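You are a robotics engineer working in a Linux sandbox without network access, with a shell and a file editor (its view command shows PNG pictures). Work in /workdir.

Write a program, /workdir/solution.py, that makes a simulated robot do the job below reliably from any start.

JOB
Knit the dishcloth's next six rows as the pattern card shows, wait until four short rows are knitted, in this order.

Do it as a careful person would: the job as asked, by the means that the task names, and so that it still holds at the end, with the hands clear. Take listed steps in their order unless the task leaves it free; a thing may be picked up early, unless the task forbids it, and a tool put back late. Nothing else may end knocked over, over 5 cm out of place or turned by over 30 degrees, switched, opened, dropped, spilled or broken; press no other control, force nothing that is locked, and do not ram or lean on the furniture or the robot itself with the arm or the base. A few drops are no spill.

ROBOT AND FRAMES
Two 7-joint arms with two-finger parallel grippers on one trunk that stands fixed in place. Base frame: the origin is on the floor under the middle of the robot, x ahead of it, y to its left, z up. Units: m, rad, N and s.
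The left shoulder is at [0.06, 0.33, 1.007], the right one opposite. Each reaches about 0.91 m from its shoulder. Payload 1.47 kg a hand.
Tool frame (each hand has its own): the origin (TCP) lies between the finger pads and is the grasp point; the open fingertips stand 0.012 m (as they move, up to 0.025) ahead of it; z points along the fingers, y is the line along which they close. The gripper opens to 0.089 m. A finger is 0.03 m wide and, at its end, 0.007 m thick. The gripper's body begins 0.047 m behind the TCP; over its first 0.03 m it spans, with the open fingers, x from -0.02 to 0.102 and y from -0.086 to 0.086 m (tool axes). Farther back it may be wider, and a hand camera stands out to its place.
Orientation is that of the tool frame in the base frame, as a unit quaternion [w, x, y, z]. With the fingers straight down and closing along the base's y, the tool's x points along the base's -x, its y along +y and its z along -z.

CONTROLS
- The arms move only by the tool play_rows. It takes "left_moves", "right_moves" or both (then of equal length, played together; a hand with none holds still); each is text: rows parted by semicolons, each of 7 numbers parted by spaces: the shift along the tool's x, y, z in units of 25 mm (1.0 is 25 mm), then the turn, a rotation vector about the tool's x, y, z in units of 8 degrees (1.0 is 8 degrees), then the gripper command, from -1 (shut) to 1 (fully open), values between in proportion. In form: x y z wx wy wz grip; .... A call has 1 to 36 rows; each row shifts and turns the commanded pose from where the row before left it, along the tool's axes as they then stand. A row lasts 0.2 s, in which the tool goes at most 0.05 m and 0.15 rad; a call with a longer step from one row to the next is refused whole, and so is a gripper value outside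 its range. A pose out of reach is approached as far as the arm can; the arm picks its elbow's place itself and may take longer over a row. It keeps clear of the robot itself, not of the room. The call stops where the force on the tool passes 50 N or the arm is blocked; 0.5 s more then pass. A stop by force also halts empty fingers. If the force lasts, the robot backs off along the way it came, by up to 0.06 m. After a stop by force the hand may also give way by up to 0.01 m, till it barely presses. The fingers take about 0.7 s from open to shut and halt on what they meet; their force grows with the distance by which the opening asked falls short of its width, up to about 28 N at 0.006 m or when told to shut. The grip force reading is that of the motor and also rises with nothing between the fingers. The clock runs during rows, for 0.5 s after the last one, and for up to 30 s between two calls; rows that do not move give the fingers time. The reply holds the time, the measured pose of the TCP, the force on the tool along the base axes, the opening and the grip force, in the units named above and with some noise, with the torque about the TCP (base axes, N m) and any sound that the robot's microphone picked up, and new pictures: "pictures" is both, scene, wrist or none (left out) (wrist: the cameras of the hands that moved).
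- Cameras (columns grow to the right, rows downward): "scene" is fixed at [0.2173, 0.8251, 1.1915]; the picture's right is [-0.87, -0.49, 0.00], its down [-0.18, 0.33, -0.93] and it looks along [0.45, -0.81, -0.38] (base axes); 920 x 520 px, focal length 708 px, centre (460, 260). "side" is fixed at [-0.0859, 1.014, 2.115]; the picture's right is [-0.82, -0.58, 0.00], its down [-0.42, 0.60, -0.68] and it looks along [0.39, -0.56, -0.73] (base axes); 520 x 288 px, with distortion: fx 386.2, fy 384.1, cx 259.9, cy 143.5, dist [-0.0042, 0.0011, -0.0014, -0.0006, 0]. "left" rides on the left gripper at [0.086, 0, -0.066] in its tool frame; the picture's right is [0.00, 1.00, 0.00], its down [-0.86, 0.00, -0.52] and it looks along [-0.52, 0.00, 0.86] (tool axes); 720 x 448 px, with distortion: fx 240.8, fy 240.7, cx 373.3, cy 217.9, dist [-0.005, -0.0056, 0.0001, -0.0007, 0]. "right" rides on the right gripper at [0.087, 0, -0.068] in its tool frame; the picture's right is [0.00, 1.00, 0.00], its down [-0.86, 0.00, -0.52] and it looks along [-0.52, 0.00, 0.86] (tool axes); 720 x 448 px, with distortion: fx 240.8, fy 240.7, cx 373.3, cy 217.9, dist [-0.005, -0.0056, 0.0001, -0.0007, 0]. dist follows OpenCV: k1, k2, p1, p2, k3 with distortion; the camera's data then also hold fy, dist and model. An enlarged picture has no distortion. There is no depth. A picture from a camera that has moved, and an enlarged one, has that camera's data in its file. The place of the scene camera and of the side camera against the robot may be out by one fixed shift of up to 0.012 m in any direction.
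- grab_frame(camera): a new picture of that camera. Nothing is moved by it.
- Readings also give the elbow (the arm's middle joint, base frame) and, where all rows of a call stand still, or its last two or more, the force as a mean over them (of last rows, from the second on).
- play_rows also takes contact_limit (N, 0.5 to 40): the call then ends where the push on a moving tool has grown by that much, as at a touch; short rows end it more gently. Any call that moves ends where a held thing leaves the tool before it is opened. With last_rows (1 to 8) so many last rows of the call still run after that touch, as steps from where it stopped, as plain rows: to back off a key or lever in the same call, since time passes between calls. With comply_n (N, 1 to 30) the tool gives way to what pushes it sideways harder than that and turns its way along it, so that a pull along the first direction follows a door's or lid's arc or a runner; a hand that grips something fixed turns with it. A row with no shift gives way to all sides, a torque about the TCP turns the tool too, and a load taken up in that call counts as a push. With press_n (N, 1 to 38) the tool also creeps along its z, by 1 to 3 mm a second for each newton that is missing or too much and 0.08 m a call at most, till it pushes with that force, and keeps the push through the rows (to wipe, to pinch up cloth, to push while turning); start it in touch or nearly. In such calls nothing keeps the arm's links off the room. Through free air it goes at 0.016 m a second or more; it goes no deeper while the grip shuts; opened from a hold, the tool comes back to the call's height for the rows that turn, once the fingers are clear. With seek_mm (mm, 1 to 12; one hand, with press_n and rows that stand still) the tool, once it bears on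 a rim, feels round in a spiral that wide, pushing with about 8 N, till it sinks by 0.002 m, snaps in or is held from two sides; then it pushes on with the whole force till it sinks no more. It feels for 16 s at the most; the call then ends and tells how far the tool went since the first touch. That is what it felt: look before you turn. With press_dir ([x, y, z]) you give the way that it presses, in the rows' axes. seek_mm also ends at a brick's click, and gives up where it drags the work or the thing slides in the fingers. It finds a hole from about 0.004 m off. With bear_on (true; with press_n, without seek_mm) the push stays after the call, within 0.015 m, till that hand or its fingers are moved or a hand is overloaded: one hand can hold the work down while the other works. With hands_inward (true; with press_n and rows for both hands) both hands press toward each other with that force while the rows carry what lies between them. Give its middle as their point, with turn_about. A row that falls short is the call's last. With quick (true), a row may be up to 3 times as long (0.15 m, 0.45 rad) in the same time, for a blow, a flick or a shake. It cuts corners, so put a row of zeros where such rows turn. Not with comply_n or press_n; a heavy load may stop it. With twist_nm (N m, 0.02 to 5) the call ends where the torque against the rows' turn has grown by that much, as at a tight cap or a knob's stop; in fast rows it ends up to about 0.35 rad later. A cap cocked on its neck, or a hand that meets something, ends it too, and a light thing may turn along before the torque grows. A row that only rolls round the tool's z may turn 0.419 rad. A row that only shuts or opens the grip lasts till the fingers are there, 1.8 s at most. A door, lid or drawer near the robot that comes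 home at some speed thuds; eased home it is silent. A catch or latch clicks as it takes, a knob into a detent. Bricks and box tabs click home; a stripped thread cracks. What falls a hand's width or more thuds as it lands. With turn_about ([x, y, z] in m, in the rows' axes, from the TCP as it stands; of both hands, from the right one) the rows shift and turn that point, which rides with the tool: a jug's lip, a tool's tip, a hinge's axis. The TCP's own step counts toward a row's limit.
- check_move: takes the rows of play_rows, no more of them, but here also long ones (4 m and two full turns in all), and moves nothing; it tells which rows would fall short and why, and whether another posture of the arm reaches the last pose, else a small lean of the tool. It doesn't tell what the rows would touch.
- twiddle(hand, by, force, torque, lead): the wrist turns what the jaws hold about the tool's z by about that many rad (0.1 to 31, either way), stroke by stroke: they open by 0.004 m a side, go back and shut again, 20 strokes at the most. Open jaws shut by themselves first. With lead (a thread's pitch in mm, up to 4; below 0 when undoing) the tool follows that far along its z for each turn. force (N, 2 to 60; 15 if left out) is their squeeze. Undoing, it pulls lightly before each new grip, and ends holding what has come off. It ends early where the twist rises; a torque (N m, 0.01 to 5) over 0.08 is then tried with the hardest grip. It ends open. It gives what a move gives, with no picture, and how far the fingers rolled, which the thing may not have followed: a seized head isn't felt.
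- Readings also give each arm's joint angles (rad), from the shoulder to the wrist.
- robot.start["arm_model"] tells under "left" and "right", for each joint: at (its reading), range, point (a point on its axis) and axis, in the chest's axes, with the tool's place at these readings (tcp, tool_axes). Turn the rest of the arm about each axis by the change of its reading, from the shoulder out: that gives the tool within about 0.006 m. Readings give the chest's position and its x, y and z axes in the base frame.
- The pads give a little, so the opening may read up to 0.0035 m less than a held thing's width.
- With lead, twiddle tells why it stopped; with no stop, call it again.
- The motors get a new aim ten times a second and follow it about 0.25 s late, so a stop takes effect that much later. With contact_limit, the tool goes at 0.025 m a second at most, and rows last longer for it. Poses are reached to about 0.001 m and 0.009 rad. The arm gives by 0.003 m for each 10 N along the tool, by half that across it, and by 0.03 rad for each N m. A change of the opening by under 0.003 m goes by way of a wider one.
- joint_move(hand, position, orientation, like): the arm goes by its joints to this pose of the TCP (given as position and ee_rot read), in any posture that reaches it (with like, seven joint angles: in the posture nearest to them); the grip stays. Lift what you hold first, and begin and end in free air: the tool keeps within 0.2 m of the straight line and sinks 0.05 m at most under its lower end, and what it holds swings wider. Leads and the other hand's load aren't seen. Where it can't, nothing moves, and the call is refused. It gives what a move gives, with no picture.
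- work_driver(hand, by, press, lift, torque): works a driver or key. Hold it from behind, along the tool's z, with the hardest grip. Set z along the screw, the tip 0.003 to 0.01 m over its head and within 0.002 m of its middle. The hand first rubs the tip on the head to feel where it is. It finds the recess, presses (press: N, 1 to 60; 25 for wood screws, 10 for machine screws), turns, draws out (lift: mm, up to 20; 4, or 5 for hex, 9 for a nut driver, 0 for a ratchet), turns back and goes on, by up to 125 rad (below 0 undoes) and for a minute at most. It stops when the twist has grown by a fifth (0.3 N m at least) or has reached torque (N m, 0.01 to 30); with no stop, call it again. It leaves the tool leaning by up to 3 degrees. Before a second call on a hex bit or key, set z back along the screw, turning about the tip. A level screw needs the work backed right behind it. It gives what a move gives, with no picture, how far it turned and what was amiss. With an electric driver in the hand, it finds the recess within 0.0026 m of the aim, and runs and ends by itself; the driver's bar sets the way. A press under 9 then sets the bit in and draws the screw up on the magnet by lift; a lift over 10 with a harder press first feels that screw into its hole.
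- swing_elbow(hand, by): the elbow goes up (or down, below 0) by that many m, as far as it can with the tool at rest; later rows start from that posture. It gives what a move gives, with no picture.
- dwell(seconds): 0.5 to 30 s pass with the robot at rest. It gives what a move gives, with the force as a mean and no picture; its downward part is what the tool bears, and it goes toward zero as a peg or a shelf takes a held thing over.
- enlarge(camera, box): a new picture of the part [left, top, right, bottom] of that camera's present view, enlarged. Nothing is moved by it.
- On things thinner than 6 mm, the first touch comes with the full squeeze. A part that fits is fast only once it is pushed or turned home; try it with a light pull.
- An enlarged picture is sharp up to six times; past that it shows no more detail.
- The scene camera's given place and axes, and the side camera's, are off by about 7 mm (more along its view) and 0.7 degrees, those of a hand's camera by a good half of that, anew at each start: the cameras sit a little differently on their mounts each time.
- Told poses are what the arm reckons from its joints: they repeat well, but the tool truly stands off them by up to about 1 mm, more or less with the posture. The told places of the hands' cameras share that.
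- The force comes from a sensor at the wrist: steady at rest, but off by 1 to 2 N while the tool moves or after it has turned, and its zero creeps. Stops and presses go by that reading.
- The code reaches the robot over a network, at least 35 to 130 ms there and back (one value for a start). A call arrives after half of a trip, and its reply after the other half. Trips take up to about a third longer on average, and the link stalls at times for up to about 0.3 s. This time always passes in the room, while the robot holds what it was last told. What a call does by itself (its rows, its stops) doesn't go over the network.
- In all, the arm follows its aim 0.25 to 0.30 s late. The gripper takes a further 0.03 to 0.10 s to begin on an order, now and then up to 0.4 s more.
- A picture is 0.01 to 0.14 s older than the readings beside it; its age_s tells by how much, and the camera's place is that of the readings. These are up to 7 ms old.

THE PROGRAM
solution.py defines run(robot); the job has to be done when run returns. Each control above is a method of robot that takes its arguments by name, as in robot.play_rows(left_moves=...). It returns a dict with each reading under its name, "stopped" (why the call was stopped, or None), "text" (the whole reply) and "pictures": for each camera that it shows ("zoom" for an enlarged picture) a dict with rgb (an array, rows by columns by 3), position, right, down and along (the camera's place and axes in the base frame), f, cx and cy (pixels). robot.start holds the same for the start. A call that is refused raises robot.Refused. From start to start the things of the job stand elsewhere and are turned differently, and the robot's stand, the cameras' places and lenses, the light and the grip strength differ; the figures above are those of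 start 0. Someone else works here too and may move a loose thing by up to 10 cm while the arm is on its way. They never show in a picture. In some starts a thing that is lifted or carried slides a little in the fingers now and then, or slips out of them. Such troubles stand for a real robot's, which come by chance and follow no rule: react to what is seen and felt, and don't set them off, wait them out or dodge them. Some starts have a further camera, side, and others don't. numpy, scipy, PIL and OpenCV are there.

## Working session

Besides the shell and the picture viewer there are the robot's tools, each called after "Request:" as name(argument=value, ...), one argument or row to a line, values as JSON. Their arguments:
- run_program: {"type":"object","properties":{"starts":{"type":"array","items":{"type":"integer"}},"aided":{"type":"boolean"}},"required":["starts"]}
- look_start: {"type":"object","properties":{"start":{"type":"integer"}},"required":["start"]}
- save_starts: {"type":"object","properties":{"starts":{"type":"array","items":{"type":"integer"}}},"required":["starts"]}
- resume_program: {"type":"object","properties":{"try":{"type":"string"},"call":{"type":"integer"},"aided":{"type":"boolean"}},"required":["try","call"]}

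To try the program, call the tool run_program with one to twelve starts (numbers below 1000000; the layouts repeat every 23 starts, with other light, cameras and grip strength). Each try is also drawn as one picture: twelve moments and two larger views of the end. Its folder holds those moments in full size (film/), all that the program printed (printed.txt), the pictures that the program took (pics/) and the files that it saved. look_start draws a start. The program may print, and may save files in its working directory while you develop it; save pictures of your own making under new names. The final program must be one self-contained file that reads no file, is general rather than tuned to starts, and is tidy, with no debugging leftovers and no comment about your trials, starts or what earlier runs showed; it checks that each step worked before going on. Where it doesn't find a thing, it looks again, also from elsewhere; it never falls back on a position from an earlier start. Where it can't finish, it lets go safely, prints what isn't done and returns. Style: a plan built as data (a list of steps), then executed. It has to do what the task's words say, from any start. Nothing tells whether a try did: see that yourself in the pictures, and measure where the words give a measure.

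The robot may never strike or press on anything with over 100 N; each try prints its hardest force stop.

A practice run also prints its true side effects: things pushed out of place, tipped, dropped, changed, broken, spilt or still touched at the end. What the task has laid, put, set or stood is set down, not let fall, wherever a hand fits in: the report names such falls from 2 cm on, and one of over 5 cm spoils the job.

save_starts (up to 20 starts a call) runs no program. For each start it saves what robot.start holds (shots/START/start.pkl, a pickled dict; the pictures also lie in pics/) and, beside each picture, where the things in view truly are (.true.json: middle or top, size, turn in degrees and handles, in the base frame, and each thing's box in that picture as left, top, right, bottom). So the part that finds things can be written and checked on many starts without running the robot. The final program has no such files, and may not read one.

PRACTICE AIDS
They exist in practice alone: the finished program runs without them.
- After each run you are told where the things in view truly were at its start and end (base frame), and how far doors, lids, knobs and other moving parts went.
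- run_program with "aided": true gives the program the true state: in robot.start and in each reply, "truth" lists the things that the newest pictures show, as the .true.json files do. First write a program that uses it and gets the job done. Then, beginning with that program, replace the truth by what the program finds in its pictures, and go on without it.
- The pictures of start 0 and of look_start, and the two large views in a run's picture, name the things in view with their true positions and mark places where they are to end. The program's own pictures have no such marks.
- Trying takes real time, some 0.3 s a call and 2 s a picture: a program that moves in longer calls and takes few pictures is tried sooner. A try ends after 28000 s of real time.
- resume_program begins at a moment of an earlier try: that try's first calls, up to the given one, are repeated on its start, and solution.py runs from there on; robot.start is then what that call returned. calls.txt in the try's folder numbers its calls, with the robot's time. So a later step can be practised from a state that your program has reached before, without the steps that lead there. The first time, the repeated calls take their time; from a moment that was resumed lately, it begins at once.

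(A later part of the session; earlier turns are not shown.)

View /workdir/runs/038_start300/film.png

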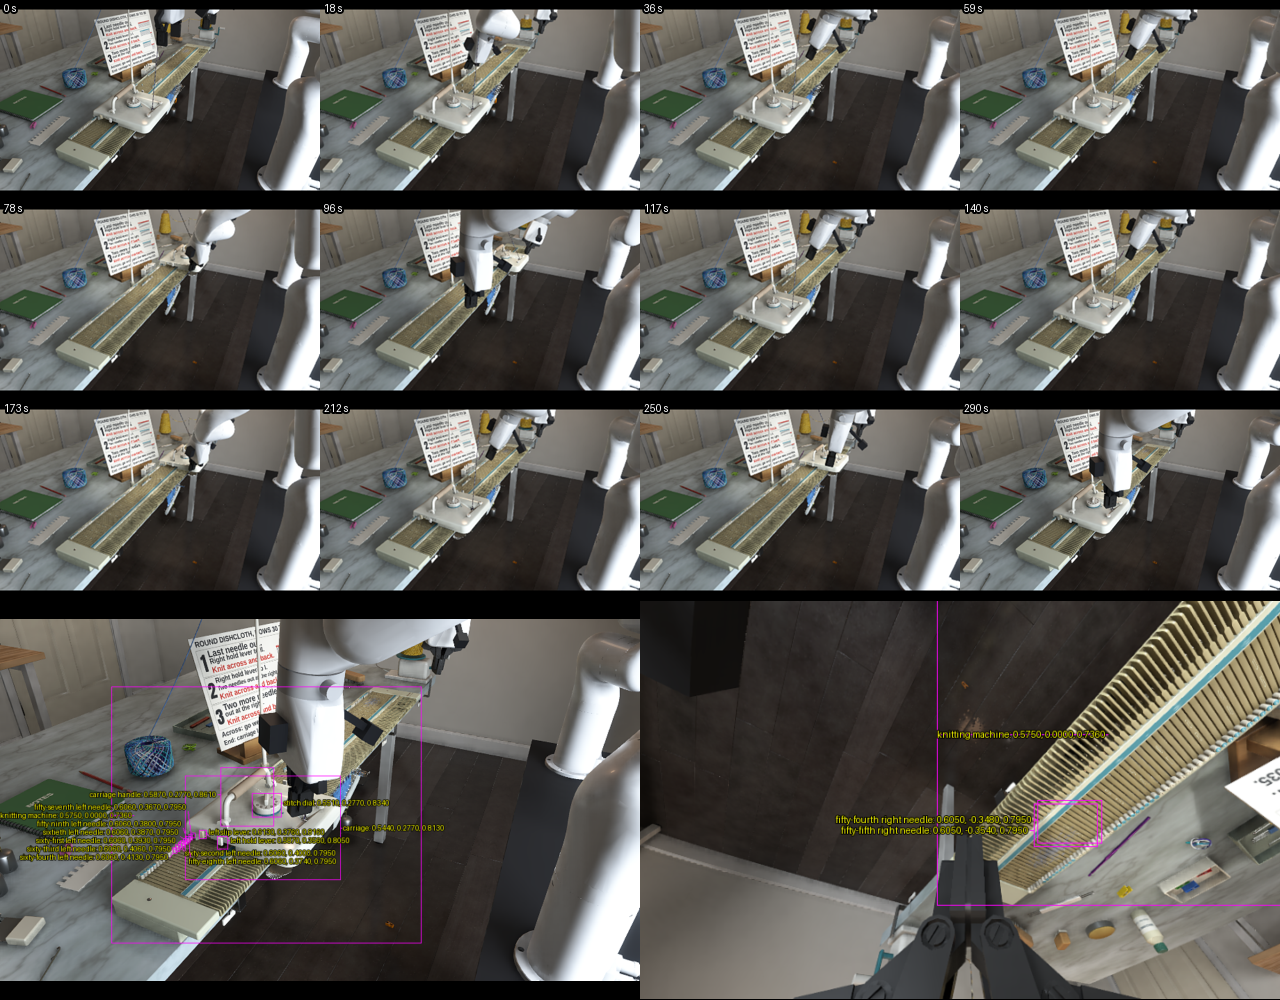

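```bash
cd /workdir && cat dev/vw.py | head -40; cat dev/hooks.py; cat dev/hooks2.py | head -80; ls runs | tr '\n' ' '
```

```text
import sys,pickle,glob; sys.path.insert(0,'/workdir/dev')
from main import *
MS=[(.675,-.05),(.575,0),(.625,.1),(.625,-.05),(.575,-.1),(.575,.05),(.625,-.05),(.625,.05),(.675,-.05),(.625,-.05),(.675,.05),(.625,-.05)]
def rundir(n): return n if '/' in str(n) else glob.glob('/workdir/runs/%03d_*'%int(n))[0]
def views(n):
    V=pickle.load(open(rundir(n)+'/views.pkl','rb'))
    for v in V:
        v['picture']['rgb']=cv2.imdecode(v['png'],1); v['view']=View(v['picture'],Frame(v['origin'],v['yaw']),v['mount'])
    return V
def sheet(ims,cols,out,sc=1):
    ims=list(ims); ims+=[np.zeros_like(ims[0])]*(-len(ims)%cols)
    W=np.vstack([np.hstack(ims[i:i+cols]) for i in range(0,len(ims),cols)])
    cv2.imwrite(out,cv2.resize(W[:,:,::-1],None,fx=sc,fy=sc,interpolation=cv2.INTER_AREA))
if __name__=='__main__':
    V=views(sys.argv[1]); sheet([V[int(i)]['picture']['rgb'] for i in sys.argv[4:]],int(sys.argv[2]),'/workdir/pics/a.png',float(sys.argv[3]))


# ---- development hooks (not part of the final program)
import os, pickle, time
np.set_printoptions(precision=1, suppress=True, linewidth=200)
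LOG=[]
def log(*a):
    LOG.append(' '.join(str(x) for x in a)); open('log.txt','w').write('\n'.join(LOG)+'\n')
TR={}
def upd(r):
    for t in r.get('truth') or []: TR[t['name']]=t
_play=Arm.play
def play(s,poses,point,step,**o):
    m=_play(s,poses,point,step,**o); r=s.reply
    log('  ',s.hand[0],'t=%.1f'%r['time'],'feel' if o else 'go  ',np.array(poses[-1][0])*1000,'miss',m*1000,'F',s.reading('contact_force'),'q',s.reading('joint angles'),'ez %.2f'%s.reading('elbow')[2],(r['stopped'] or '')[:60],[l for l in r['text'].split('\n') if 'heard' in l] or '')
    return m
Arm.play=play
_re=Arm.unwind
def re_(s):
    z=s.reading('elbow'); p=s.where(); _re(s)
    if abs(s.reading('elbow')-z).max()>0: log('   unwind',s.hand,z*1000,s.reading('elbow')*1000,'tool moved',(s.where()-p)*1000,s.reading('joint angles'),s.reply['time'])
Arm.unwind=re_
VIEWS=[]
_view=Knitter.view
def view(s,place,hw):
    v=_view(s,place,hw); VIEWS.append(dict(place=list(place),hw=hw,picture={k:x for k,x in v.picture.items() if k!='rgb'},origin=s.left.frame.origin,yaw=s.left.frame.yaw,mount=s.mount,step=STEP[0],png=cv2.imencode('.png',np.asarray(v.picture['rgb']))[1]))
    pickle.dump(VIEWS,open('views.pkl','wb')); return v
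Knitter.view=view
def wrap(name,show):
    f=globals()[name]
    def g(*a,**k):
        r=f(*a,**k); log(name,'view',len(VIEWS)-1,None if r is None else show(r)); return r
    globals()[name]=g
wrap('knitting_places',lambda r:[p*1000 for p in r])
wrap('match_caps',lambda r:(r[0]*1000,round(np.degrees(r[1]),2),len(r[2])))
wrap('adjust',lambda r:(r[0].origin*1000,round(np.degrees(r[0].yaw),2),r[1]*1000,round(r[2],2)))
wrap('read_needles',lambda r:''.join(x[0] for x in r.values()))
wrap('read_carriage',lambda r:round(r*1000,1))
if 'read_counter' in globals(): wrap('read_counter',lambda r:r)
STEP=[0]
for a in {p[1] for p in PLAN}:
    def mk(a,f):
        def g(s,**k):
            STEP[0]+=1; t=time.time(); log('STEP',a,k); f(s,**k); log('   real %.0f s'%(time.time()-t))
        return g
    setattr(Knitter,a,mk(a,getattr(Knitter,a)))

_knit=Knitter.knit
def knit(s,way,row):
    _knit(s,way=way,row=row)
    if row==35:
        s.left.travel(([-0.10,0.06,0.07],attitude(0,22))); s.view([-0.06,0.05,-0.02],0.075); s.left.travel(LOOKS[0])
Knitter.knit=knit


# ---- development hooks (not part of the final program)
import os, pickle, time
np.set_printoptions(precision=1, suppress=True, linewidth=200)
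LOG=[]
def log(*a):
    LOG.append(' '.join(str(x) for x in a)); open('log.txt','w').write('\n'.join(LOG)+'\n')
TR={}
def upd(r):
    for t in r.get('truth') or []: TR[t['name']]=t
_play=Arm.play
def play(s,poses,point,step,**o):
    m=_play(s,poses,point,step,**o); r=s.reply
    log('  ',s.hand[0],'t=%.1f'%r['time'],'feel' if o else 'go  ',np.array(poses[-1][0])*1000,'miss',m*1000,'F',s.reading('contact_force'),'q',s.reading('joint angles'),'ez %.2f'%s.reading('elbow')[2],(r['stopped'] or '')[:60],[l for l in r['text'].split('\n') if 'heard' in l] or '')
    return m
Arm.play=play
_re=Arm.unwind
def re_(s):
    z=s.reading('elbow'); p=s.where(); _re(s)
    if abs(s.reading('elbow')-z).max()>0: log('   unwind',s.hand,z*1000,s.reading('elbow')*1000,'tool moved',(s.where()-p)*1000,s.reading('joint angles'),s.reply['time'])
Arm.unwind=re_
VIEWS=[]
_view=Knitter.view
def view(s,place,hw):
    v=_view(s,place,hw); VIEWS.append(dict(place=list(place),hw=hw,picture={k:x for k,x in v.picture.items() if k!='rgb'},origin=s.left.frame.origin,yaw=s.left.frame.yaw,mount=s.mount,step=STEP[0],png=cv2.imencode('.png',np.asarray(v.picture['rgb']))[1]))
    pickle.dump(VIEWS,open('views.pkl','wb')); return v
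Knitter.view=view
def wrap(name,show):
    f=globals()[name]
    def g(*a,**k):
        r=f(*a,**k); log(name,'view',len(VIEWS)-1,None if r is None else show(r)); return r
    globals()[name]=g
wrap('knitting_places',lambda r:[p*1000 for p in r])
wrap('match_caps',lambda r:(r[0]*1000,round(np.degrees(r[1]),2),len(r[2])))
wrap('adjust',lambda r:(r[0].origin*1000,round(np.degrees(r[0].yaw),2),r[1]*1000,round(r[2],2)))
wrap('read_needles',lambda r:''.join(x[0] for x in r.values()))
wrap('read_carriage',lambda r:round(r*1000,1))
if 'read_counter' in globals(): wrap('read_counter',lambda r:r)
STEP=[0]
for a in {p[1] for p in PLAN}:
    def mk(a,f):
        def g(s,**k):
            STEP[0]+=1; t=time.time(); log('STEP',a,k); f(s,**k); log('   real %.0f s'%(time.time()-t))
        return g
    setattr(Knitter,a,mk(a,getattr(Knitter,a)))

_knit=Knitter.knit
def knit(s,way,row):
    _knit(s,way=way,row=row)
    if row==35:
        s.left.travel(([-0.10,0.06,0.07],attitude(0,22))); s.view([-0.06,0.05,-0.02],0.075); s.left.travel(LOOKS[0])
Knitter.knit=knit

_clear=Knitter.clear_hands
def clear(s):
    _clear(s)
    M=s.bed.origin*[1,1,0]+[0.0025,0,0]; ORG[:]=M
    d=Dev(s.robot); d.st.update(s.right.reply)
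    d.path('right',[(M+[-0.215,-0.2,0.92],ori(0,30),-1),(M+[-0.175,-0.09,0.76],ori(30,50),-1)],hold=2,quiet=True)
    r=d.zoom_at('right',M+[-0.066,0.006,0.698],0.05); T={t['name']:t for t in r.get('truth') or []}
    if 'yarn clip' in T: log('CLIP',(T['yarn clip']['centre']-M)*1000,T['yarn clip'].get('yaw'),T['yarn clip'].get('tilt'),T.get('orange clip jaw',{}).get('now'))
    s.right.reply=d.path('right',[(M+[-0.215,-0.2,0.92],ori(0,30),-1)],hold=2,quiet=True)
    s.right.travel(PARK['right'])
Knitter.clear_hands=clear
ORG=np.zeros(3)
002_start3 003_start3 004_start3 005_start3 006_start3 007_start3 008_start3 009_start3 010_start3 011_start3 012_start0 013_start0 013_start24 013_start25 013_start27 013_start28 013_start3 013_start30 013_start33 014_start2 014_start24 014_start33 014_start4 015_start24 016_start24 017_start24 018_start24 019_start24 020_start24 021_start46 021_start47 021_start48 021_start49 021_start50 021_start51 021_start53 021_start56 022_start48 022_start53 023_start24 024_start24 024_start3 024_start46 024_start49 025_start24 025_start3 025_start47 025_start49 026_start24 027_start69 027_start70 027_start71 027_start72 027_start73 027_start74 027_start76 027_start79 028_start100 028_start102 028_start92 028_start93 028_start94 028_start96 028_start97 028_start99 029_start115 029_start116 029_start117 029_start118 029_start119 029_start120 029_start122 029_start123 030_start100 030_start138 030_start139 030_start140 030_start141 030_start142 030_start143 030_start144 030_start145 030_start147 030_start148 030_start93 031_start12 031_start13 031_start14 031_start15 031_start16 031_start17 031_start18 031_start19 031_start20 031_start21 031_start22 032_start22 033_start22 034_start22 035_start100 035_start12 035_start145 035_start24 036_start200 036_start201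 036_start202 036_start203 036_start204 036_start205 036_start206 036_start207 036_start208 036_start209 036_start210 036_start211 037_start212 037_start213 037_start214 037_start215 037_start216 037_start217 037_start218 037_start219 037_start220 037_start221 037_start222 038_start217 038_start300 038_start301 038_start302 038_start303 038_start304 038_start305 038_start306 038_start307 038_start308 038_start309 038_start310 
```

```bash
cd /workdir && python - <<'E'
from PIL import Image
d='runs/038_start300/'
ims=[Image.open(d+'pics/%s.png'%n).convert('RGB') for n in ('000_left','003_left','004_right','011_zoom','020_zoom','031_zoom')]
print([i.size for i in ims])
W,H=720,448
s=Image.new('RGB',(2*W,3*H))
for k,i in enumerate(ims): s.paste(i.resize((W,H)).rotate(180),((k%2)*W,(k//2)*H))
s.save('pics/clip300_a.png')
E
```

```text
[(720, 448), (720, 448), (720, 448), (720, 450), (720, 450), (720, 450)]
```

View /workdir/pics/clip300_a.png

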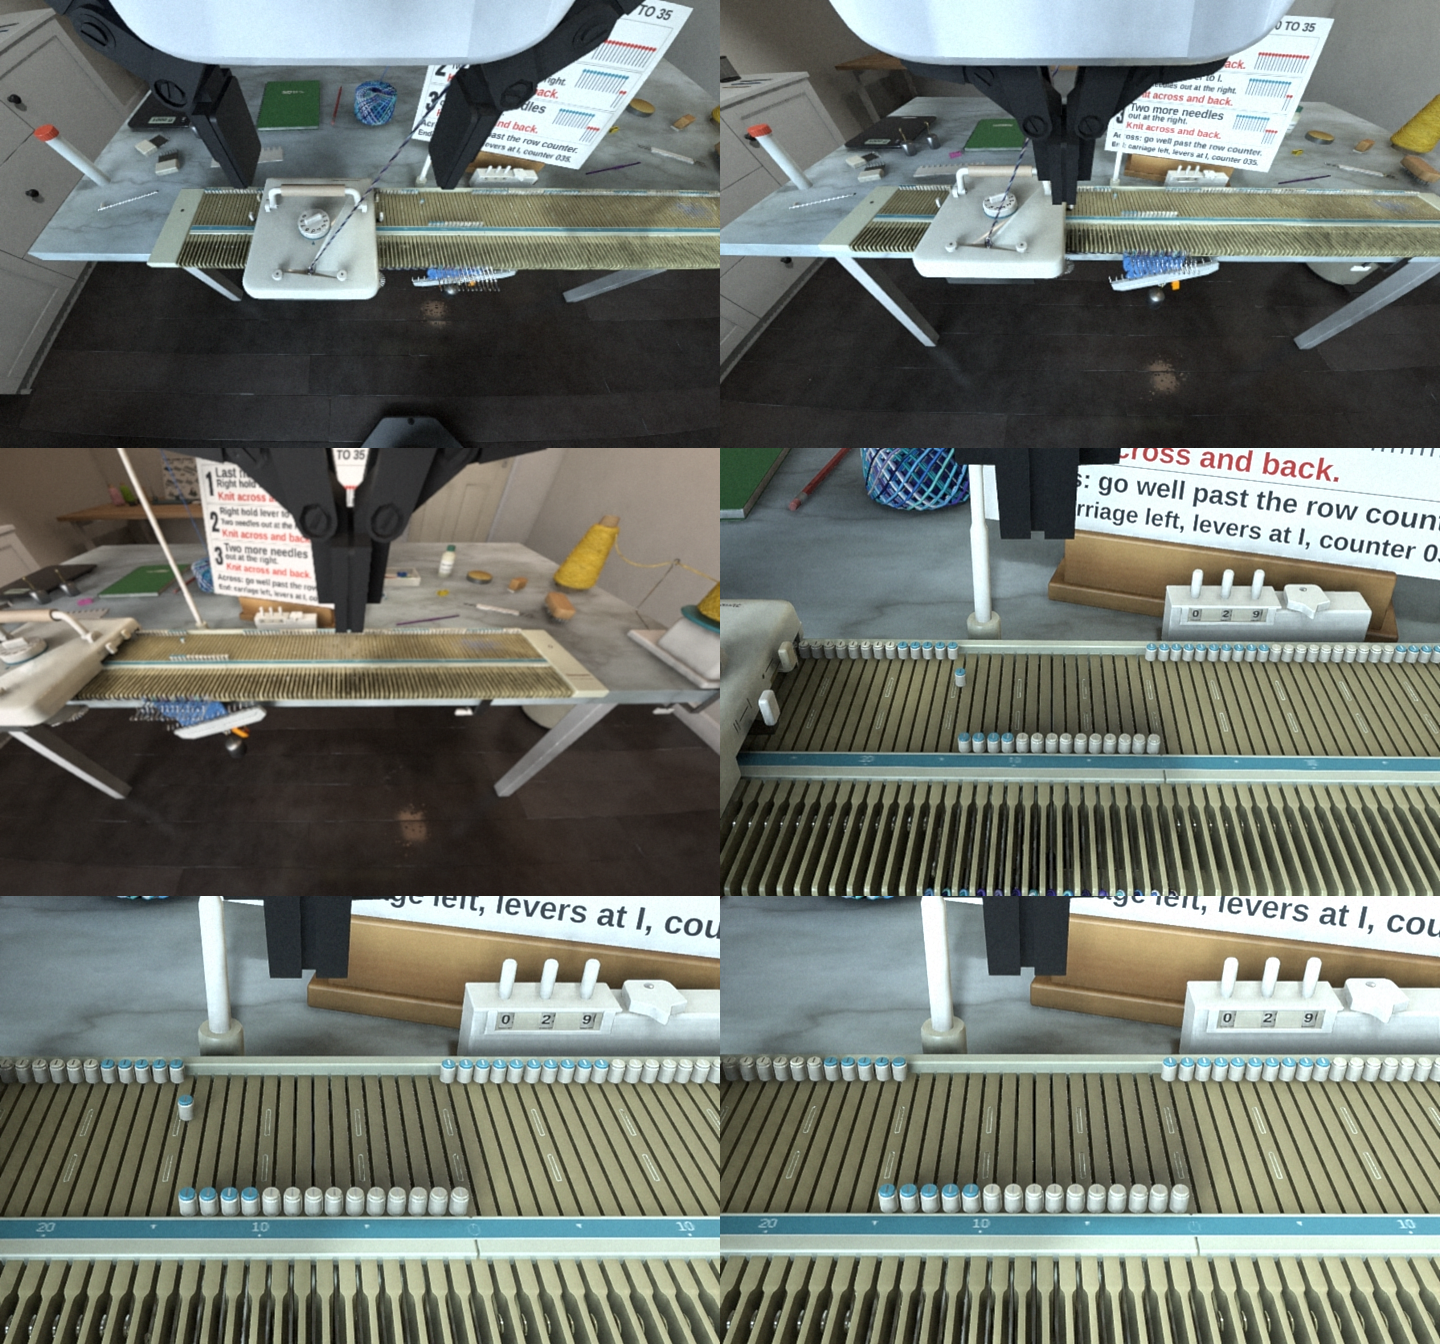

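```bash
cd /workdir && grep -il "thud\|heard to fall" runs/*/log.txt runs/*/printed.txt; for f in $(grep -il "thud" runs/*/log.txt runs/*/printed.txt); do echo == $f; grep -i -B4 "thud" $f | cut -c1-230; done; grep -h CLIP runs/*/log.txt | head -40
```

```text
runs/014_start24/log.txt
runs/019_start24/log.txt
runs/028_start100/log.txt
runs/030_start145/log.txt
runs/005_start3/printed.txt
runs/031_start12/printed.txt
runs/038_start300/printed.txt
== runs/014_start24/log.txt
   l t=65.3 go   [-94.  388.5 120. ] miss [0.9 0.7 0.6] F [-1.1 -0.2 -0.6] q [ 0.9 -0.6 -1.1  2.4 -0.2  0.8 -2.1] ez 1.27  
   unwind left [   8.1  461.9 1267.9] [  35.  359. 1302.] tool moved [ 0.4  0.5 -0.2] [ 0.2 -0.3 -0.5  2.4  0.3  0.8 -2.5] 66.8
   l t=68.4 go   [-94.  388.5  50. ] miss [-0.6 -0.4  0.1] F [-0.9 -0.3 -0.4] q [ 0.2 -0.1 -0.5  2.5  0.5  0.6 -2.7] ez 1.30  
   l t=71.0 feel [-94.  388.5  14. ] miss [-0.1  0.1  0.6] F [-0.2  0.1 -0.2] q [ 0.3 -0.  -0.5  2.5  0.6  0.5 -2.9] ez 1.30  
   l t=93.1 feel [ -94. -138.   14.] miss [-1.5  1.   0.6] F [1.6 3.3 1.2] q [ 1.   0.4 -0.2  2.   0.1  0.3 -1.3] ez 1.25  ['heard: thud']
== runs/019_start24/log.txt
zoom t=0.0 | 506,20,720 -90.0 22 | 509,3,696 -176.0 89 | 518,5,705   | jaw 17.1 [-0.03, 1.0, 0.02] F  
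 205 t=79.8 | 506,20,720 -90.0 22 | 509,3,696 -173.0 88 | 508,15,668 -90.0 0 | 518,5,705   | jaw 17.1 [-0.03, 1.0, 0.04] F [0.4, 2.9, 2.0] 
zoom t=0.0 | 506,20,720 -90.0 22 | 509,3,696 -173.0 88 | 508,15,668 -90.0 0 | 518,5,705   | jaw 17.1 [-0.03, 1.0, 0.04] F  
 202 t=83.2 | 501,20,720 -88.0 23 | 498,16,669 -98.0 5 | 506,11,701    F [0.1, 2.8, 1.4] ['heard: thud']
== runs/028_start100/log.txt
   l t=59.9 go   [-150.  390.  140.] miss [1.1 0.  0.2] F [-0.1 -0.3  0.4] q [ 0.2 -0.1 -0.2  2.2 -0.   0.9 -2.2] ez 1.30  
   l t=61.5 go   [-94. 389. 120.] miss [ 0.1 -0.4 -0.5] F [-0.4 -0.2  0.1] q [ 0.1  0.  -0.3  2.1  0.4  0.8 -2.5] ez 1.30  
   l t=63.1 go   [-94. 389.  50.] miss [-0.2  0.2 -0.7] F [ 0.  -0.4  0.2] q [ 0.1  0.2 -0.3  2.2  0.6  0.6 -2.6] ez 1.29  
   l t=65.7 feel [-94. 389.  14.] miss [-0.  -0.2  0.8] F [-0.2  0.3 -0.1] q [ 0.1  0.2 -0.2  2.2  0.7  0.6 -2.7] ez 1.28  
   l t=87.8 feel [ -94. -138.   14.] miss [ 0.7  0.1 -0.2] F [0.3 2.8 2.3] q [ 1.   0.8 -0.2  1.5  0.3  0.6 -1.5] ez 1.18  ['heard: thud']
== runs/030_start145/log.txt
STEP needles_out {'count': 1}
   l t=24.2 go   [30.  94.2 30. ] miss [ 0.3  0.  -0.5] F [1.9 0.3 0.8] q [ 0.2  0.4  0.1  2.  -0.6  0.3 -2.4] ez 1.26  
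   l t=27.1 feel [55.3 94.2  8. ] miss [-0.5 -0.4  0.6] F [-0.4 -0.1 -0.1] q [ 0.2  0.5  0.1  1.9 -0.6  0.3 -2.4] ez 1.24  
   l t=29.7 feel [55.3 94.2 -5.5] miss [ 0.3  0.6 -0.5] F [0.2 0.1 0.3] q [ 0.2  0.5  0.   1.9 -0.6  0.3 -2.3] ez 1.23  
   l t=33.0 feel [ 2.5 94.2 -5.5] miss [1.3 0.8 1.8] F [3.3 0.3 1.3] q [ 0.3  0.4 -0.   2.1 -0.7  0.2 -2.2] ez 1.25  ['heard: thud']
== runs/005_start3/printed.txt
right t=12.0 aim [ 0.658 -0.01   0.844] at [0.6575, -0.0107, 0.8434] F [-0.1, -0.2, 0.3] open 0.0 22.5 stop None []
right t=13.0 aim [0.681 0.044 0.844] at [0.6817, 0.0444, 0.8451] F [0.2, -0.5, 0.5] open 0.0 22.4 stop None []
right t=15.6 aim [0.681  0.044  0.8265] at [0.6818, 0.0441, 0.8256] F [0.1, 0.0, 0.1] open 0.0 23.3 stop None []
  truth: [('fifteenth left', 0.0225), ('right slip lever', 0.0)]
right t=16.9 aim [0.673  0.044  0.8265] at [0.673, 0.0439, 0.8268] F [-0.1, 0.1, 0.3] open 0.0 23.0 stop None ['heard: thud']
CLIP [-65.3   3.2 695. ] -146.0 77 16.2
CLIP [-64.7   4.4 695. ] -146.0 77 16.2
CLIP [-65.1   3.  695. ] -148.0 77 16.3
CLIP [-64.3   3.2 695. ] -146.0 77 16.2
CLIP [-65.8   3.7 695. ] -147.0 77 16.2
CLIP [-65.8   4.  695. ] -147.0 77 16.2
CLIP [-66.6   4.2 695. ] -147.0 77 16.2
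CLIP [-64.2   4.5 695. ] -147.0 77 16.3
CLIP [-65.1   4.3 695. ] -147.0 77 16.3
CLIP [-66.    3.9 695. ] -147.0 77 16.4
CLIP [-64.7   4.4 695. ] -147.0 77 16.2
```

```bash
cd /workdir && for r in 015_start24 016_start24 017_start24 018_start24 019_start24 020_start24 023_start24 024_start24 024_start3 025_start24 025_start3 026_start24; do echo "== $r"; cat runs/$r/log.txt 2>/dev/null | grep -v "^zoom" | cut -c1-170 | head -14; done 2>&1 | head -170
```

```text
== 015_start24
== 016_start24
== 017_start24
== 018_start24
 t=0.0  F None 
rest t=76.0  F [-0.5, 0.1, -0.4] 
rest t=77.0  F [-0.3, 0.1, -0.2] 
rest t=78.1  F [-0.5, 0.2, -0.1] 
rest t=79.1  F [-0.3, 0.0, -0.1] 
rest t=80.2  F [-0.2, 0.1, -0.1] 
rest t=81.2  F [-0.4, 0.2, -0.1] 
 t=0.0  F None 
 260 t=0.0  F None 
 230 t=0.0  F None 
 200 t=0.0  F None 
 190 t=0.0 | [506  20 720] -89.0 22  F None 
 180 t=0.0 | [506  20 720] -92.0 22 | [515  10 705]    F None 
 170 t=0.0 | [506  20 720] -90.0 22 | [515  11 705]    F None 
== 019_start24
 205 t=79.8 | 506,20,720 -90.0 22 | 509,3,696 -173.0 88 | 508,15,668 -90.0 0 | 518,5,705   | jaw 17.1 [-0.03, 1.0, 0.04] F [0.4, 2.9, 2.0] 
 202 t=83.2 | 501,20,720 -88.0 23 | 498,16,669 -98.0 5 | 506,11,701    F [0.1, 2.8, 1.4] ['heard: thud']
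 201 t=84.8 | 509,20,720 -92.0 23 | 513,16,668 -99.0 3 | 516,12,702    F [0.5, 2.9, 1.0] 
 200 t=86.5 | 507,20,720 -90.0 22 | 509,16,668 -98.0 1 | 514,12,702    F [-0.7, 2.8, 2.1] 
 199 t=88.2 | 504,20,720 -89.0 22 | 504,16,668 -98.0 2 | 510,11,702    F [-1.6, 2.9, 2.1] 
 198 t=89.8 | 507,20,720 -91.0 22 | 509,16,668 -99.0 1 | 513,11,702    F [0.2, 3.2, 1.6] 
 197 t=91.3 | 506,20,720 -91.0 22 | 508,16,668 -99.0 0 | 513,11,702    F [0.8, 2.3, 0.9] 
 196 t=93.1 | 506,20,720 -90.0 22 | 508,16,668 -98.0 0 | 513,11,702    F [-0.7, 2.7, 2.3] 
 195 t=94.8 | 506,20,720 -90.0 22 | 508,16,668 -98.0 0 | 513,11,702    F [0.5, 2.6, -0.3] 
 194 t=96.7 | 506,20,720 -90.0 22 | 508,16,668 -98.0 0 | 513,11,702    F [0.2, 3.3, 1.3] 
 193 t=98.3 | 506,20,720 -90.0 22 | 508,16,668 -98.0 0 | 513,11,702    F [1.1, 2.8, -0.4] 
 192 t=99.8 | 506,20,720 -90.0 22 | 508,16,668 -98.0 0 | 513,11,702    F [0.8, 2.7, -0.5] 
 191 t=101.6 | 506,20,720 -90.0 22 | 508,16,668 -98.0 0 | 513,11,702    F [-0.6, 2.9, 1.6] 
 190 t=103.7 | 506,20,720 -90.0 22 | 508,16,668 -98.0 0 | 513,11,702    F [-1.8, 2.9, 2.3] 
== 020_start24
rest real 3.8 t=7.4 | 506,-8,700 124.0 110 | 516,-3,707   | jaw 17.3 [-0.01, 0.94, -0.35] 
rest real 4.2 t=11.0 | 506,-8,700 124.0 110 | 516,-3,707   | jaw 17.3 [-0.01, 0.94, -0.35] 
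rest real 3.1 t=14.5 | 506,-8,700 124.0 110 | 516,-3,707   | jaw 17.3 [-0.01, 0.94, -0.35] 
rest real 4.1 t=18.1 | 506,-8,700 124.0 110 | 516,-3,707   | jaw 17.3 [-0.01, 0.94, -0.35] 
rest real 24.6 t=43.6 | 506,-8,700 124.0 110 | 516,-3,707   | jaw 17.3 [-0.01, 0.94, -0.35] 
rest real 23.3 t=69.2 | 506,-8,700 124.0 110 | 516,-3,707   | jaw 17.3 [-0.01, 0.94, -0.35] 
go [-60.  50. 140.] real 3.2 t=71.4 | 506,-8,700 124.0 110 | 516,-3,707   | jaw 17.3 [-0.01, 0.94, -0.35] 
go [30. 94. 30.] real 2.2 t=73.4  
feel [55. 94.  8.] real 3.0 t=76.2  
feel [55. 94. -6.] real 3.2 t=78.7  
feel [ 2. 94. -6.] real 18.4 t=85.0  
go [ 0. 94. 50.] real 5.9 t=86.8  
rest real 3.0 t=90.4  
rest real 3.8 t=93.9  
== 023_start24
208 t=79.7 | 509,3,696 -172.0 88 | 518,5,705   | jaw 17.1 [-0.03, 1.0, 0.04] 
195 t=80.5 | 516,20,695 -85.0 64 | 521,23,707   | jaw -0.0 [-0.67, 0.6, 0.44] 
0 t=0.0 | 518,20,696 -84.0 66 | 522,24,708   | jaw -0.0 [-0.72, 0.57, 0.41] 
1 t=0.0 | 519,20,696 -84.0 67 | 523,24,708   | jaw -0.0 [-0.74, 0.54, 0.39] 
2 t=0.0 | 519,20,696 -84.0 67 | 523,24,708   | jaw -0.0 [-0.74, 0.54, 0.39] 
3 t=0.0 | 519,20,696 -83.0 67 | 523,24,708   | jaw -0.0 [-0.74, 0.55, 0.39] 
4 t=0.0 | 517,20,696 -82.0 66 | 522,24,708   | jaw -0.0 [-0.73, 0.55, 0.4] 
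5 t=0.0 | 516,20,695 -81.0 65 | 521,24,707   | jaw -0.0 [-0.72, 0.56, 0.42] 
6 t=0.0 | 514,20,695 -80.0 64 | 519,23,707   | jaw -0.0 [-0.7, 0.57, 0.44] 
7 t=0.0 | 513,20,695 -79.0 63 | 518,23,707   | jaw -0.0 [-0.67, 0.58, 0.46] 
8 t=0.0 | 512,20,695 -79.0 62 | 517,23,707   | jaw -0.0 [-0.66, 0.59, 0.47] 
9 t=0.0 | 512,20,695 -79.0 62 | 517,23,707   | jaw -0.0 [-0.65, 0.6, 0.47] 
10 t=0.0 | 513,20,695 -79.0 62 | 518,23,707   | jaw -0.0 [-0.66, 0.59, 0.47] 
11 t=0.0 | 514,20,695 -81.0 63 | 519,23,707   | jaw -0.0 [-0.66, 0.59, 0.46] 
== 024_start24
start t=0.0 | -69,-8,700 124.0 110 | -67,15,668 -91.0 0 | jaw 17.3 [-0.01, 0.94, -0.35] 
x 45 real 14.0 t=22.1 | -67,-1,697 163.0 97 | jaw 17.2 [-0.01, 0.99, -0.12] 
x 34 real 15.1 t=29.1 | -66,4,695 -165.0 84 | jaw 17.0 [-0.04, 0.99, 0.1] 
x 24 real 12.9 t=36.9 | -66,4,695 -156.0 80  
x 13 real 11.2 t=43.5  
x 2 real 10.6 t=50.9  
end t=0.0  
== 024_start3
start t=0.0 | -69,-8,700 124.0 110 | -67,15,668 -91.0 0 | jaw 17.3 [-0.01, 0.94, -0.35] 
x 45 real 13.2 t=21.6 | -67,-1,697 160.0 98 | -67,15,668 -91.0 0 | jaw 17.2 [-0.01, 0.99, -0.14] 
x 34 real 16.7 t=29.2 | -66,4,695 -166.0 84 | jaw 17.0 [-0.04, 0.99, 0.1] 
x 24 real 11.7 t=36.0 | -66,4,695 -157.0 81 | jaw 16.9 [-0.05, 0.98, 0.16] 
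x 13 real 12.2 t=43.2 | -65,4,695 -153.0 79 | jaw 16.8 [-0.07, 0.98, 0.2] 
x 2 real 11.0 t=50.6 | -65,4,695 -151.0 78 | jaw 16.7 [-0.08, 0.97, 0.21] 
end t=0.0 | -65,4,695 -151.0 78 | jaw 16.7 [-0.08, 0.97, 0.21] 
== 025_start24
start t=0.0 | -69,-8,700 124.0 110 | -67,15,668 -91.0 0 | jaw 17.3 [-0.01, 0.94, -0.35] 
pushed t=77.9 | -56,5,670 -167.0 58 | -67,15,668 -88.0 0 | jaw -0.0 [0.4, 0.75, 0.52] 
208 real 10.3 t=87.6 | -56,5,670 -167.0 58 | -67,15,668 -88.0 0 | jaw -0.0 [0.4, 0.75, 0.52] 
200 real 4.4 t=89.0 | -56,5,670 -167.0 59 | -67,15,668 -88.0 0 | jaw -0.0 [0.4, 0.75, 0.52] 
190 real 5.6 t=90.4 | -56,5,670 -167.0 59 | -67,15,668 -88.0 0 | jaw -0.0 [0.4, 0.75, 0.52] 
170 real 5.9 t=92.2 | -56,5,670 -167.0 59 | -67,15,668 -88.0 0 | jaw -0.0 [0.4, 0.76, 0.52] 
0 real 28.2 t=100.0 | -56,5,670 -167.0 59 | -67,15,668 -88.0 0 | jaw -0.0 [0.41, 0.75, 0.51] 
passed t=104.6 | -56,5,670 -167.0 59 | -67,15,668 -88.0 0 | jaw -0.0 [0.42, 0.75, 0.51] 
== 025_start3
start t=0.0 | -69,-8,700 124.0 110 | -67,15,668 -91.0 0 | jaw 17.3 [-0.01, 0.94, -0.35] 
pushed t=78.2  
208 real 5.5 t=86.1  
200 real 2.4 t=87.5  
190 real 1.7 t=88.9  
170 real 3.8 t=90.7  
0 real 21.7 t=98.5  
passed t=103.1  
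== 026_start24
start t=0.0 | -69,-8,700 124.0 110 | -69,20,720 -91.0 22  
pushed t=38.4  
0 t=0.0  
1 t=0.0  
2 t=0.0  
3 t=0.0  
4 t=0.0  
5 t=0.0  
6 t=0.0  
7 t=0.0  
8 t=0.0  
9 t=0.0  
10 t=0.0  
11 t=0.0  
```

```bash
cd /workdir && cat dev/mon.py; echo ------; tail -40 runs/025_start3/solution.py
```

```text
import time
ORG=np.zeros(3); OUT=[]; T0=[time.time(),0]
def tr(r,tag=''):
    T={t['name']:t for t in r.get('truth') or []}
    s='%s t=%.1f '%(tag,r.get('time',0))
    for n in ('yarn clip','cast-on comb',"comb's hanging weight"):
        if n in T: s+='| %s %s %s '%(','.join(str(int(round(v*1000))) for v in T[n]['centre']-ORG),T[n].get('yaw',''),T[n].get('tilt',''))
    if 'orange clip jaw' in T: s+='| jaw %s %s'%(T['orange clip jaw']['now'],T['orange clip jaw']['axis'])
    s+=' %s'%([l for l in r['text'].split('\n') if 'heard' in l] or '')
    OUT.append(s); open('log.txt','w').write('\n'.join(OUT)+'\n')
------
def show_truth(r):
    T=r.get('truth') or []
    print('  truth:',[(t['name'].replace(' needle',''),t.get('now')) for t in T if 'now' in t and not('needle' in t['name'] and t['now']==0)])

import time
ORG=np.zeros(3); OUT=[]; T0=[time.time(),0]
def tr(r,tag=''):
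    T={t['name']:t for t in r.get('truth') or []}
    s='%s t=%.1f '%(tag,r.get('time',0))
    for n in ('yarn clip',"comb's hanging weight"):
        if n in T: s+='| %s %s %s '%(','.join(str(int(round(v*1000))) for v in T[n]['centre']-ORG),T[n].get('yaw',''),T[n].get('tilt',''))
    if 'orange clip jaw' in T: s+='| jaw %s %s'%(T['orange clip jaw']['now'],T['orange clip jaw']['axis'])
    s+=' %s'%([l for l in r['text'].split('\n') if 'heard' in l] or '')
    OUT.append(s); open('log.txt','w').write('\n'.join(OUT)+'\n')
def setup(robot):
    M=np.array([t for t in robot.start['truth'] if t['name']=='knitting machine'][0]['centre']); M[2]=0; ORG[:]=M
    k=Knitter(robot); k.bed=Frame(M+[-0.0025,0.0,0.8035],0); k.use_frame(k.bed); k.carriage=0.276
    k.find_carriage=lambda near:None
    d=Dev(robot); C=M+[-0.066,0.006,0.698]
    k.left.travel(GATE); k.left.unwind(); k.left.travel(LOOKS[0])
    d.path('right',[(M+[-0.215,-0.2,0.92],ori(0,30),-1),(M+[-0.17,-0.09,0.74],ori(30,50),-1),(M+[-0.115,-0.045,0.71],ori(30,50),-1)],hold=2,quiet=True)
    tr(d.zoom_at('right',C,0.04),'start')
    return k,M,d,C
def run(robot):
    k,M,d,C=setup(robot); arm=k.left; stance=attitude(0,28); y=lane_y(15)
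    behind, front, low = ROWS["work"] + 0.008, ROWS["out"] + 0.0025, -0.0055
    arm.travel(([0.03, y, 0.03], stance), point=TOE)
    arm.feel([behind, y, 0.008], stance, TOE, 3, step=0.004)
    arm.feel([behind, y, low], stance, TOE, 3)
    for x in np.linspace(behind,front,6)[1:]:
        t=time.time(); arm.feel([x,y,low],stance,TOE,5,step=0.00036); 
    x=front+0.007
    arm.travel(([x, y, low + 0.003], stance), ([x, y, 0.02], stance), ([0.0, y, 0.05], stance), point=TOE)
    k.set_lever('II')
    stance=attitude(65,15,-15); corner=TOE-[0,FINGERS_HALF,0]; y0=k.carriage+0.112
    arm.travel(GATE,PARK['left']); tr(arm.reply,'pushed'); arm.travel(([WALL_X,y0,0.12],stance),point=corner); arm.unwind(); arm.travel(([WALL_X,y0,WALL_Z],stance),point=corner)
    for y in (0.208,0.2,0.19,0.17,0.0):
        t=time.time(); arm.feel([WALL_X,y+CARRIAGE_HALF,WALL_Z],stance,corner,30,step=0.016); tr(arm.reply,'%.0f real %.1f'%(y*1000,time.time()-t))
    arm.travel(([WALL_X,0.12,WALL_Z],stance),([WALL_X,0.12,0.1],stance),point=corner); arm.travel(PARK['left'])
    tr(arm.reply,'passed')
```

```bash
cd /workdir && cut -c1-200 runs/005_start3/printed.txt | head -40; echo; sed -n 1,40p runs/019_start24/log.txt | cut -c1-170 | head -24; cat runs/020_start24/log.txt | tail -n +14 | cut -c1-150 | head -20
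```

```text
left t=1.8 aim [0.375 0.3   1.   ] at [0.3747, 0.3009, 1.0] F [0.0, -0.3, 0.3] open 0.0 19.9 stop None []
right t=3.9 aim [ 0.528 -0.05   0.909] at [0.5279, -0.0498, 0.9092] F [0.1, 0.6, 0.0] open 0.0 23.0 stop None []
right t=5.7 aim [ 0.658 -0.01   0.844] at [0.6589, -0.0102, 0.8436] F [0.3, 0.4, 0.0] open 0.0 22.5 stop None []
right t=11.1 aim [ 0.658 -0.01   0.814] at [0.6588, -0.0095, 0.8237] F [-0.1, -0.2, 0.5] open 0.0 23.0 stop stopped in row 24 (right hand): the force on the tool changed by as much as was asked; the c
time: 11.1
left_position: [0.375, 0.3004, 1.0002]
left_ee_rot: [0.0, 0.0, 1.0, 0.0]
left_contact_force: [-0.2, 0.1, -0.2]
left_ft_torque: [-0.01, -0.04, 0.01]
left_opening: 0.0
left_grip_force: 20.5
left_joint angles: [0.545, -0.599, -0.368, 2.447, -0.213, 1.267, -2.841]
left_elbow: [-0.037, 0.411, 1.2771]
right_position: [0.6588, -0.0095, 0.8237]
right_ee_rot: [0.215, -0.001, 0.977, 0.001]
right_contact_force: [-0.1, -0.2, 0.5]
right_ft_torque: [0.01, 0.0, 0.0]
right_opening: 0.0
right_grip_force: 23.0
right_joint angles: [2.955, -0.953, -2.155, 1.593, -1.346, 0.913, -1.847]
right_elbow: [0.3188, -0.3339, 1.153]
right joints allow a turn about the tool's z of: [4.887, -1.222]
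chest position: [0.0, -0.0001, 1.007]
chest axes: [[1.0, 0.0, 0.0], [0.0, 1.0, 0.0], [0.0, 0.0, 1.0]]
stopped in row 24 (right hand): the force on the tool changed by as much as was asked; the commanded pose now lies on the row's line, as far along as the tool got
corner [0.03077084 0.0405     0.79470303]
right t=12.0 aim [ 0.658 -0.01   0.844] at [0.6575, -0.0107, 0.8434] F [-0.1, -0.2, 0.3] open 0.0 22.5 stop None []
right t=13.0 aim [0.681 0.044 0.844] at [0.6817, 0.0444, 0.8451] F [0.2, -0.5, 0.5] open 0.0 22.4 stop None []
right t=15.6 aim [0.681  0.044  0.8265] at [0.6818, 0.0441, 0.8256] F [0.1, 0.0, 0.1] open 0.0 23.3 stop None []
  truth: [('fifteenth left', 0.0225), ('right slip lever', 0.0)]
right t=16.9 aim [0.673  0.044  0.8265] at [0.673, 0.0439, 0.8268] F [-0.1, 0.1, 0.3] open 0.0 23.0 stop None ['heard: thud']
right t=18.3 aim [0.663  0.044  0.8265] at [0.6625, 0.0449, 0.8258] F [-0.2, 0.0, -0.1] open 0.0 22.8 stop None []
right t=19.7 aim [0.653  0.044  0.8265] at [0.6539, 0.0432, 0.8274] F [0.7, -0.2, 0.0] open 0.0 21.9 stop None []
right t=21.1 aim [0.643  0.044  0.8265] at [0.6426, 0.0444, 0.8261] F [-0.2, -0.1, 0.0] open 0.0 22.0 stop None []
right t=22.3 aim [0.636  0.044  0.8265] at [0.6358, 0.0445, 0.8257] F [0.2, 0.0, 0.2] open 0.0 22.7 stop None []
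right t=23.3 aim [0.632  0.044  0.8265] at [0.6328, 0.0427, 0.8272] F [0.1, 0.1, 0.2] open 0.0 23.0 stop None []
right t=25.8 aim [0.623  0.044  0.8265] at [0.6299, 0.0429, 0.8287] F [1.5, 0.5, 1.1] open 0.0 22.8 stop stopped in row 10 (right hand): the force on the tool changed by as much as was asked; the comm
  truth: [('fifteenth left', 0.0695), ('fourteenth left', 0.0695), ('thirteenth left', 0.0695), ('twelfth left', 0.0695), ('eleventh left', 0.0695), ('tenth left', 0.0695), ('ninth left', 0.0695)]
corner [0.00187084 0.0929     0.79970303]
right t=27.9 aim [ 0.625 -0.02   0.88 ] at [0.625, -0.0196, 0.879] F [-0.2, -0.1, 0.2] open 0.0888 0.1 stop None []

zoom t=0.0 | 506,20,720 -90.0 22 | 509,3,696 -176.0 89 | 518,5,705   | jaw 17.1 [-0.03, 1.0, 0.02] F  
 205 t=79.8 | 506,20,720 -90.0 22 | 509,3,696 -173.0 88 | 508,15,668 -90.0 0 | 518,5,705   | jaw 17.1 [-0.03, 1.0, 0.04] F [0.4, 2.9, 2.0] 
zoom t=0.0 | 506,20,720 -90.0 22 | 509,3,696 -173.0 88 | 508,15,668 -90.0 0 | 518,5,705   | jaw 17.1 [-0.03, 1.0, 0.04] F  
 202 t=83.2 | 501,20,720 -88.0 23 | 498,16,669 -98.0 5 | 506,11,701    F [0.1, 2.8, 1.4] ['heard: thud']
zoom t=0.0 | 502,20,720 -91.0 23 | 500,16,669 -101.0 4 | 507,11,702    F  
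 201 t=84.8 | 509,20,720 -92.0 23 | 513,16,668 -99.0 3 | 516,12,702    F [0.5, 2.9, 1.0] 
zoom t=0.0 | 510,20,720 -94.0 23 | 515,16,669 -101.0 3 | 517,11,702    F  
 200 t=86.5 | 507,20,720 -90.0 22 | 509,16,668 -98.0 1 | 514,12,702    F [-0.7, 2.8, 2.1] 
zoom t=0.0 | 505,20,720 -90.0 22 | 507,16,668 -98.0 0 | 512,12,702    F  
 199 t=88.2 | 504,20,720 -89.0 22 | 504,16,668 -98.0 2 | 510,11,702    F [-1.6, 2.9, 2.1] 
zoom t=0.0 | 505,20,720 -89.0 22 | 505,16,668 -98.0 2 | 511,11,702    F  
 198 t=89.8 | 507,20,720 -91.0 22 | 509,16,668 -99.0 1 | 513,11,702    F [0.2, 3.2, 1.6] 
zoom t=0.0 | 507,20,720 -91.0 22 | 510,16,668 -99.0 1 | 514,11,702    F  
 197 t=91.3 | 506,20,720 -91.0 22 | 508,16,668 -99.0 0 | 513,11,702    F [0.8, 2.3, 0.9] 
zoom t=0.0 | 506,20,720 -91.0 22 | 508,16,668 -99.0 0 | 513,11,702    F  
 196 t=93.1 | 506,20,720 -90.0 22 | 508,16,668 -98.0 0 | 513,11,702    F [-0.7, 2.7, 2.3] 
zoom t=0.0 | 506,20,720 -90.0 22 | 508,16,668 -98.0 0 | 513,11,702    F  
 195 t=94.8 | 506,20,720 -90.0 22 | 508,16,668 -98.0 0 | 513,11,702    F [0.5, 2.6, -0.3] 
zoom t=0.0 | 506,20,720 -90.0 22 | 508,16,668 -98.0 0 | 513,11,702    F  
 194 t=96.7 | 506,20,720 -90.0 22 | 508,16,668 -98.0 0 | 513,11,702    F [0.2, 3.3, 1.3] 
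zoom t=0.0 | 506,20,720 -90.0 22 | 508,16,668 -98.0 0 | 513,11,702    F  
 193 t=98.3 | 506,20,720 -90.0 22 | 508,16,668 -98.0 0 | 513,11,702    F [1.1, 2.8, -0.4] 
zoom t=0.0 | 506,20,720 -90.0 22 | 508,16,668 -98.0 0 | 513,11,702    F  
 192 t=99.8 | 506,20,720 -90.0 22 | 508,16,668 -98.0 0 | 513,11,702    F [0.8, 2.7, -0.5] 
rest real 3.0 t=90.4  
rest real 3.8 t=93.9  
rest real 2.8 t=97.5  
rest real 3.8 t=101.0  
zoom t=0.0  
go [  1. 155.  40.] real 3.5 t=105.1  
feel [  1. 170.  32.] real 2.3 t=107.1  
feel [  1. 180.  17.] real 2.6 t=110.1  
feel [-22. 180.  17.] real 5.8 t=115.6  ['heard: click']
feel [-12. 179.  20.] real 2.4 t=117.4  
go [-12. 155.  45.] real 1.3 t=118.8  
go [-40.  50.  70.] real 1.7 t=120.6  
rest real 2.8 t=124.2  
rest real 3.7 t=127.7  
go [-150.  390.  140.] real 5.0 t=132.7 | 509,3,696 -176.0 89 | 518,5,705   | jaw 17.1 [-0.02, 1.0, 0.02] 
go [-94. 388. 120.] real 2.2 t=134.3 | 509,3,696 -176.0 89 | 518,5,705   | jaw 17.1 [-0.02, 1.0, 0.02] 
go [-94. 388.  14.] real 2.3 t=138.0 | 509,3,696 -176.0 89 | 518,5,705   | jaw 17.1 [-0.02, 1.0, 0.02] 
feel [-94. 372.  14.] real 1.9 t=139.6 | 509,3,696 -176.0 89 | 518,5,705   | jaw 17.1 [-0.02, 1.0, 0.02] 
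feel [-94. 362.  14.] real 1.8 t=141.0 | 509,3,696 -176.0 89 | 518,5,705   | jaw 17.1 [-0.02, 1.0, 0.02] 
feel [-94. 342.  14.] real 3.3 t=142.8 | 509,3,696 -174.0 88 | 518,5,705   | jaw 17.1 [-0.03, 1.0, 0.03] 
```

```bash
cd /workdir && python - <<'E'
from PIL import Image, ImageDraw
import glob
S=[217]+list(range(300,311))
W,H=480,300
s=Image.new('RGB',(3*W,4*H))
for k,n in enumerate(S):
    z=sorted(glob.glob('runs/038_start%d/pics/*_zoom.png'%n))
    i=Image.open(z[-2]).convert('RGB').rotate(180).resize((W,H),Image.LANCZOS)
    c=Image.open(z[-1]).convert('RGB').rotate(180); w,h=c.size
    i.paste(c.crop((w*.2,h*.35,w*.8,h*.65)).resize((192,60)),(W-192,H-60))
    ImageDraw.Draw(i).text((4,H-14),str(n),fill=(255,0,0))
    s.paste(i,((k%3)*W,(k//3)*H))
s.save('pics/end038.png')
s=Image.new('RGB',(4*360,3*225))
for k,n in enumerate(S):
    z=sorted(glob.glob('runs/038_start%d/pics/*_zoom.png'%n))
    i=Image.open(z[-3]).convert('RGB').rotate(180).resize((360,225),Image.LANCZOS)
    ImageDraw.Draw(i).text((4,4),str(n),fill=(255,0,0))
    s.paste(i,((k%4)*360,(k//4)*225))
s.save('pics/end038_car.png')
E
```

```text
(no output)
```

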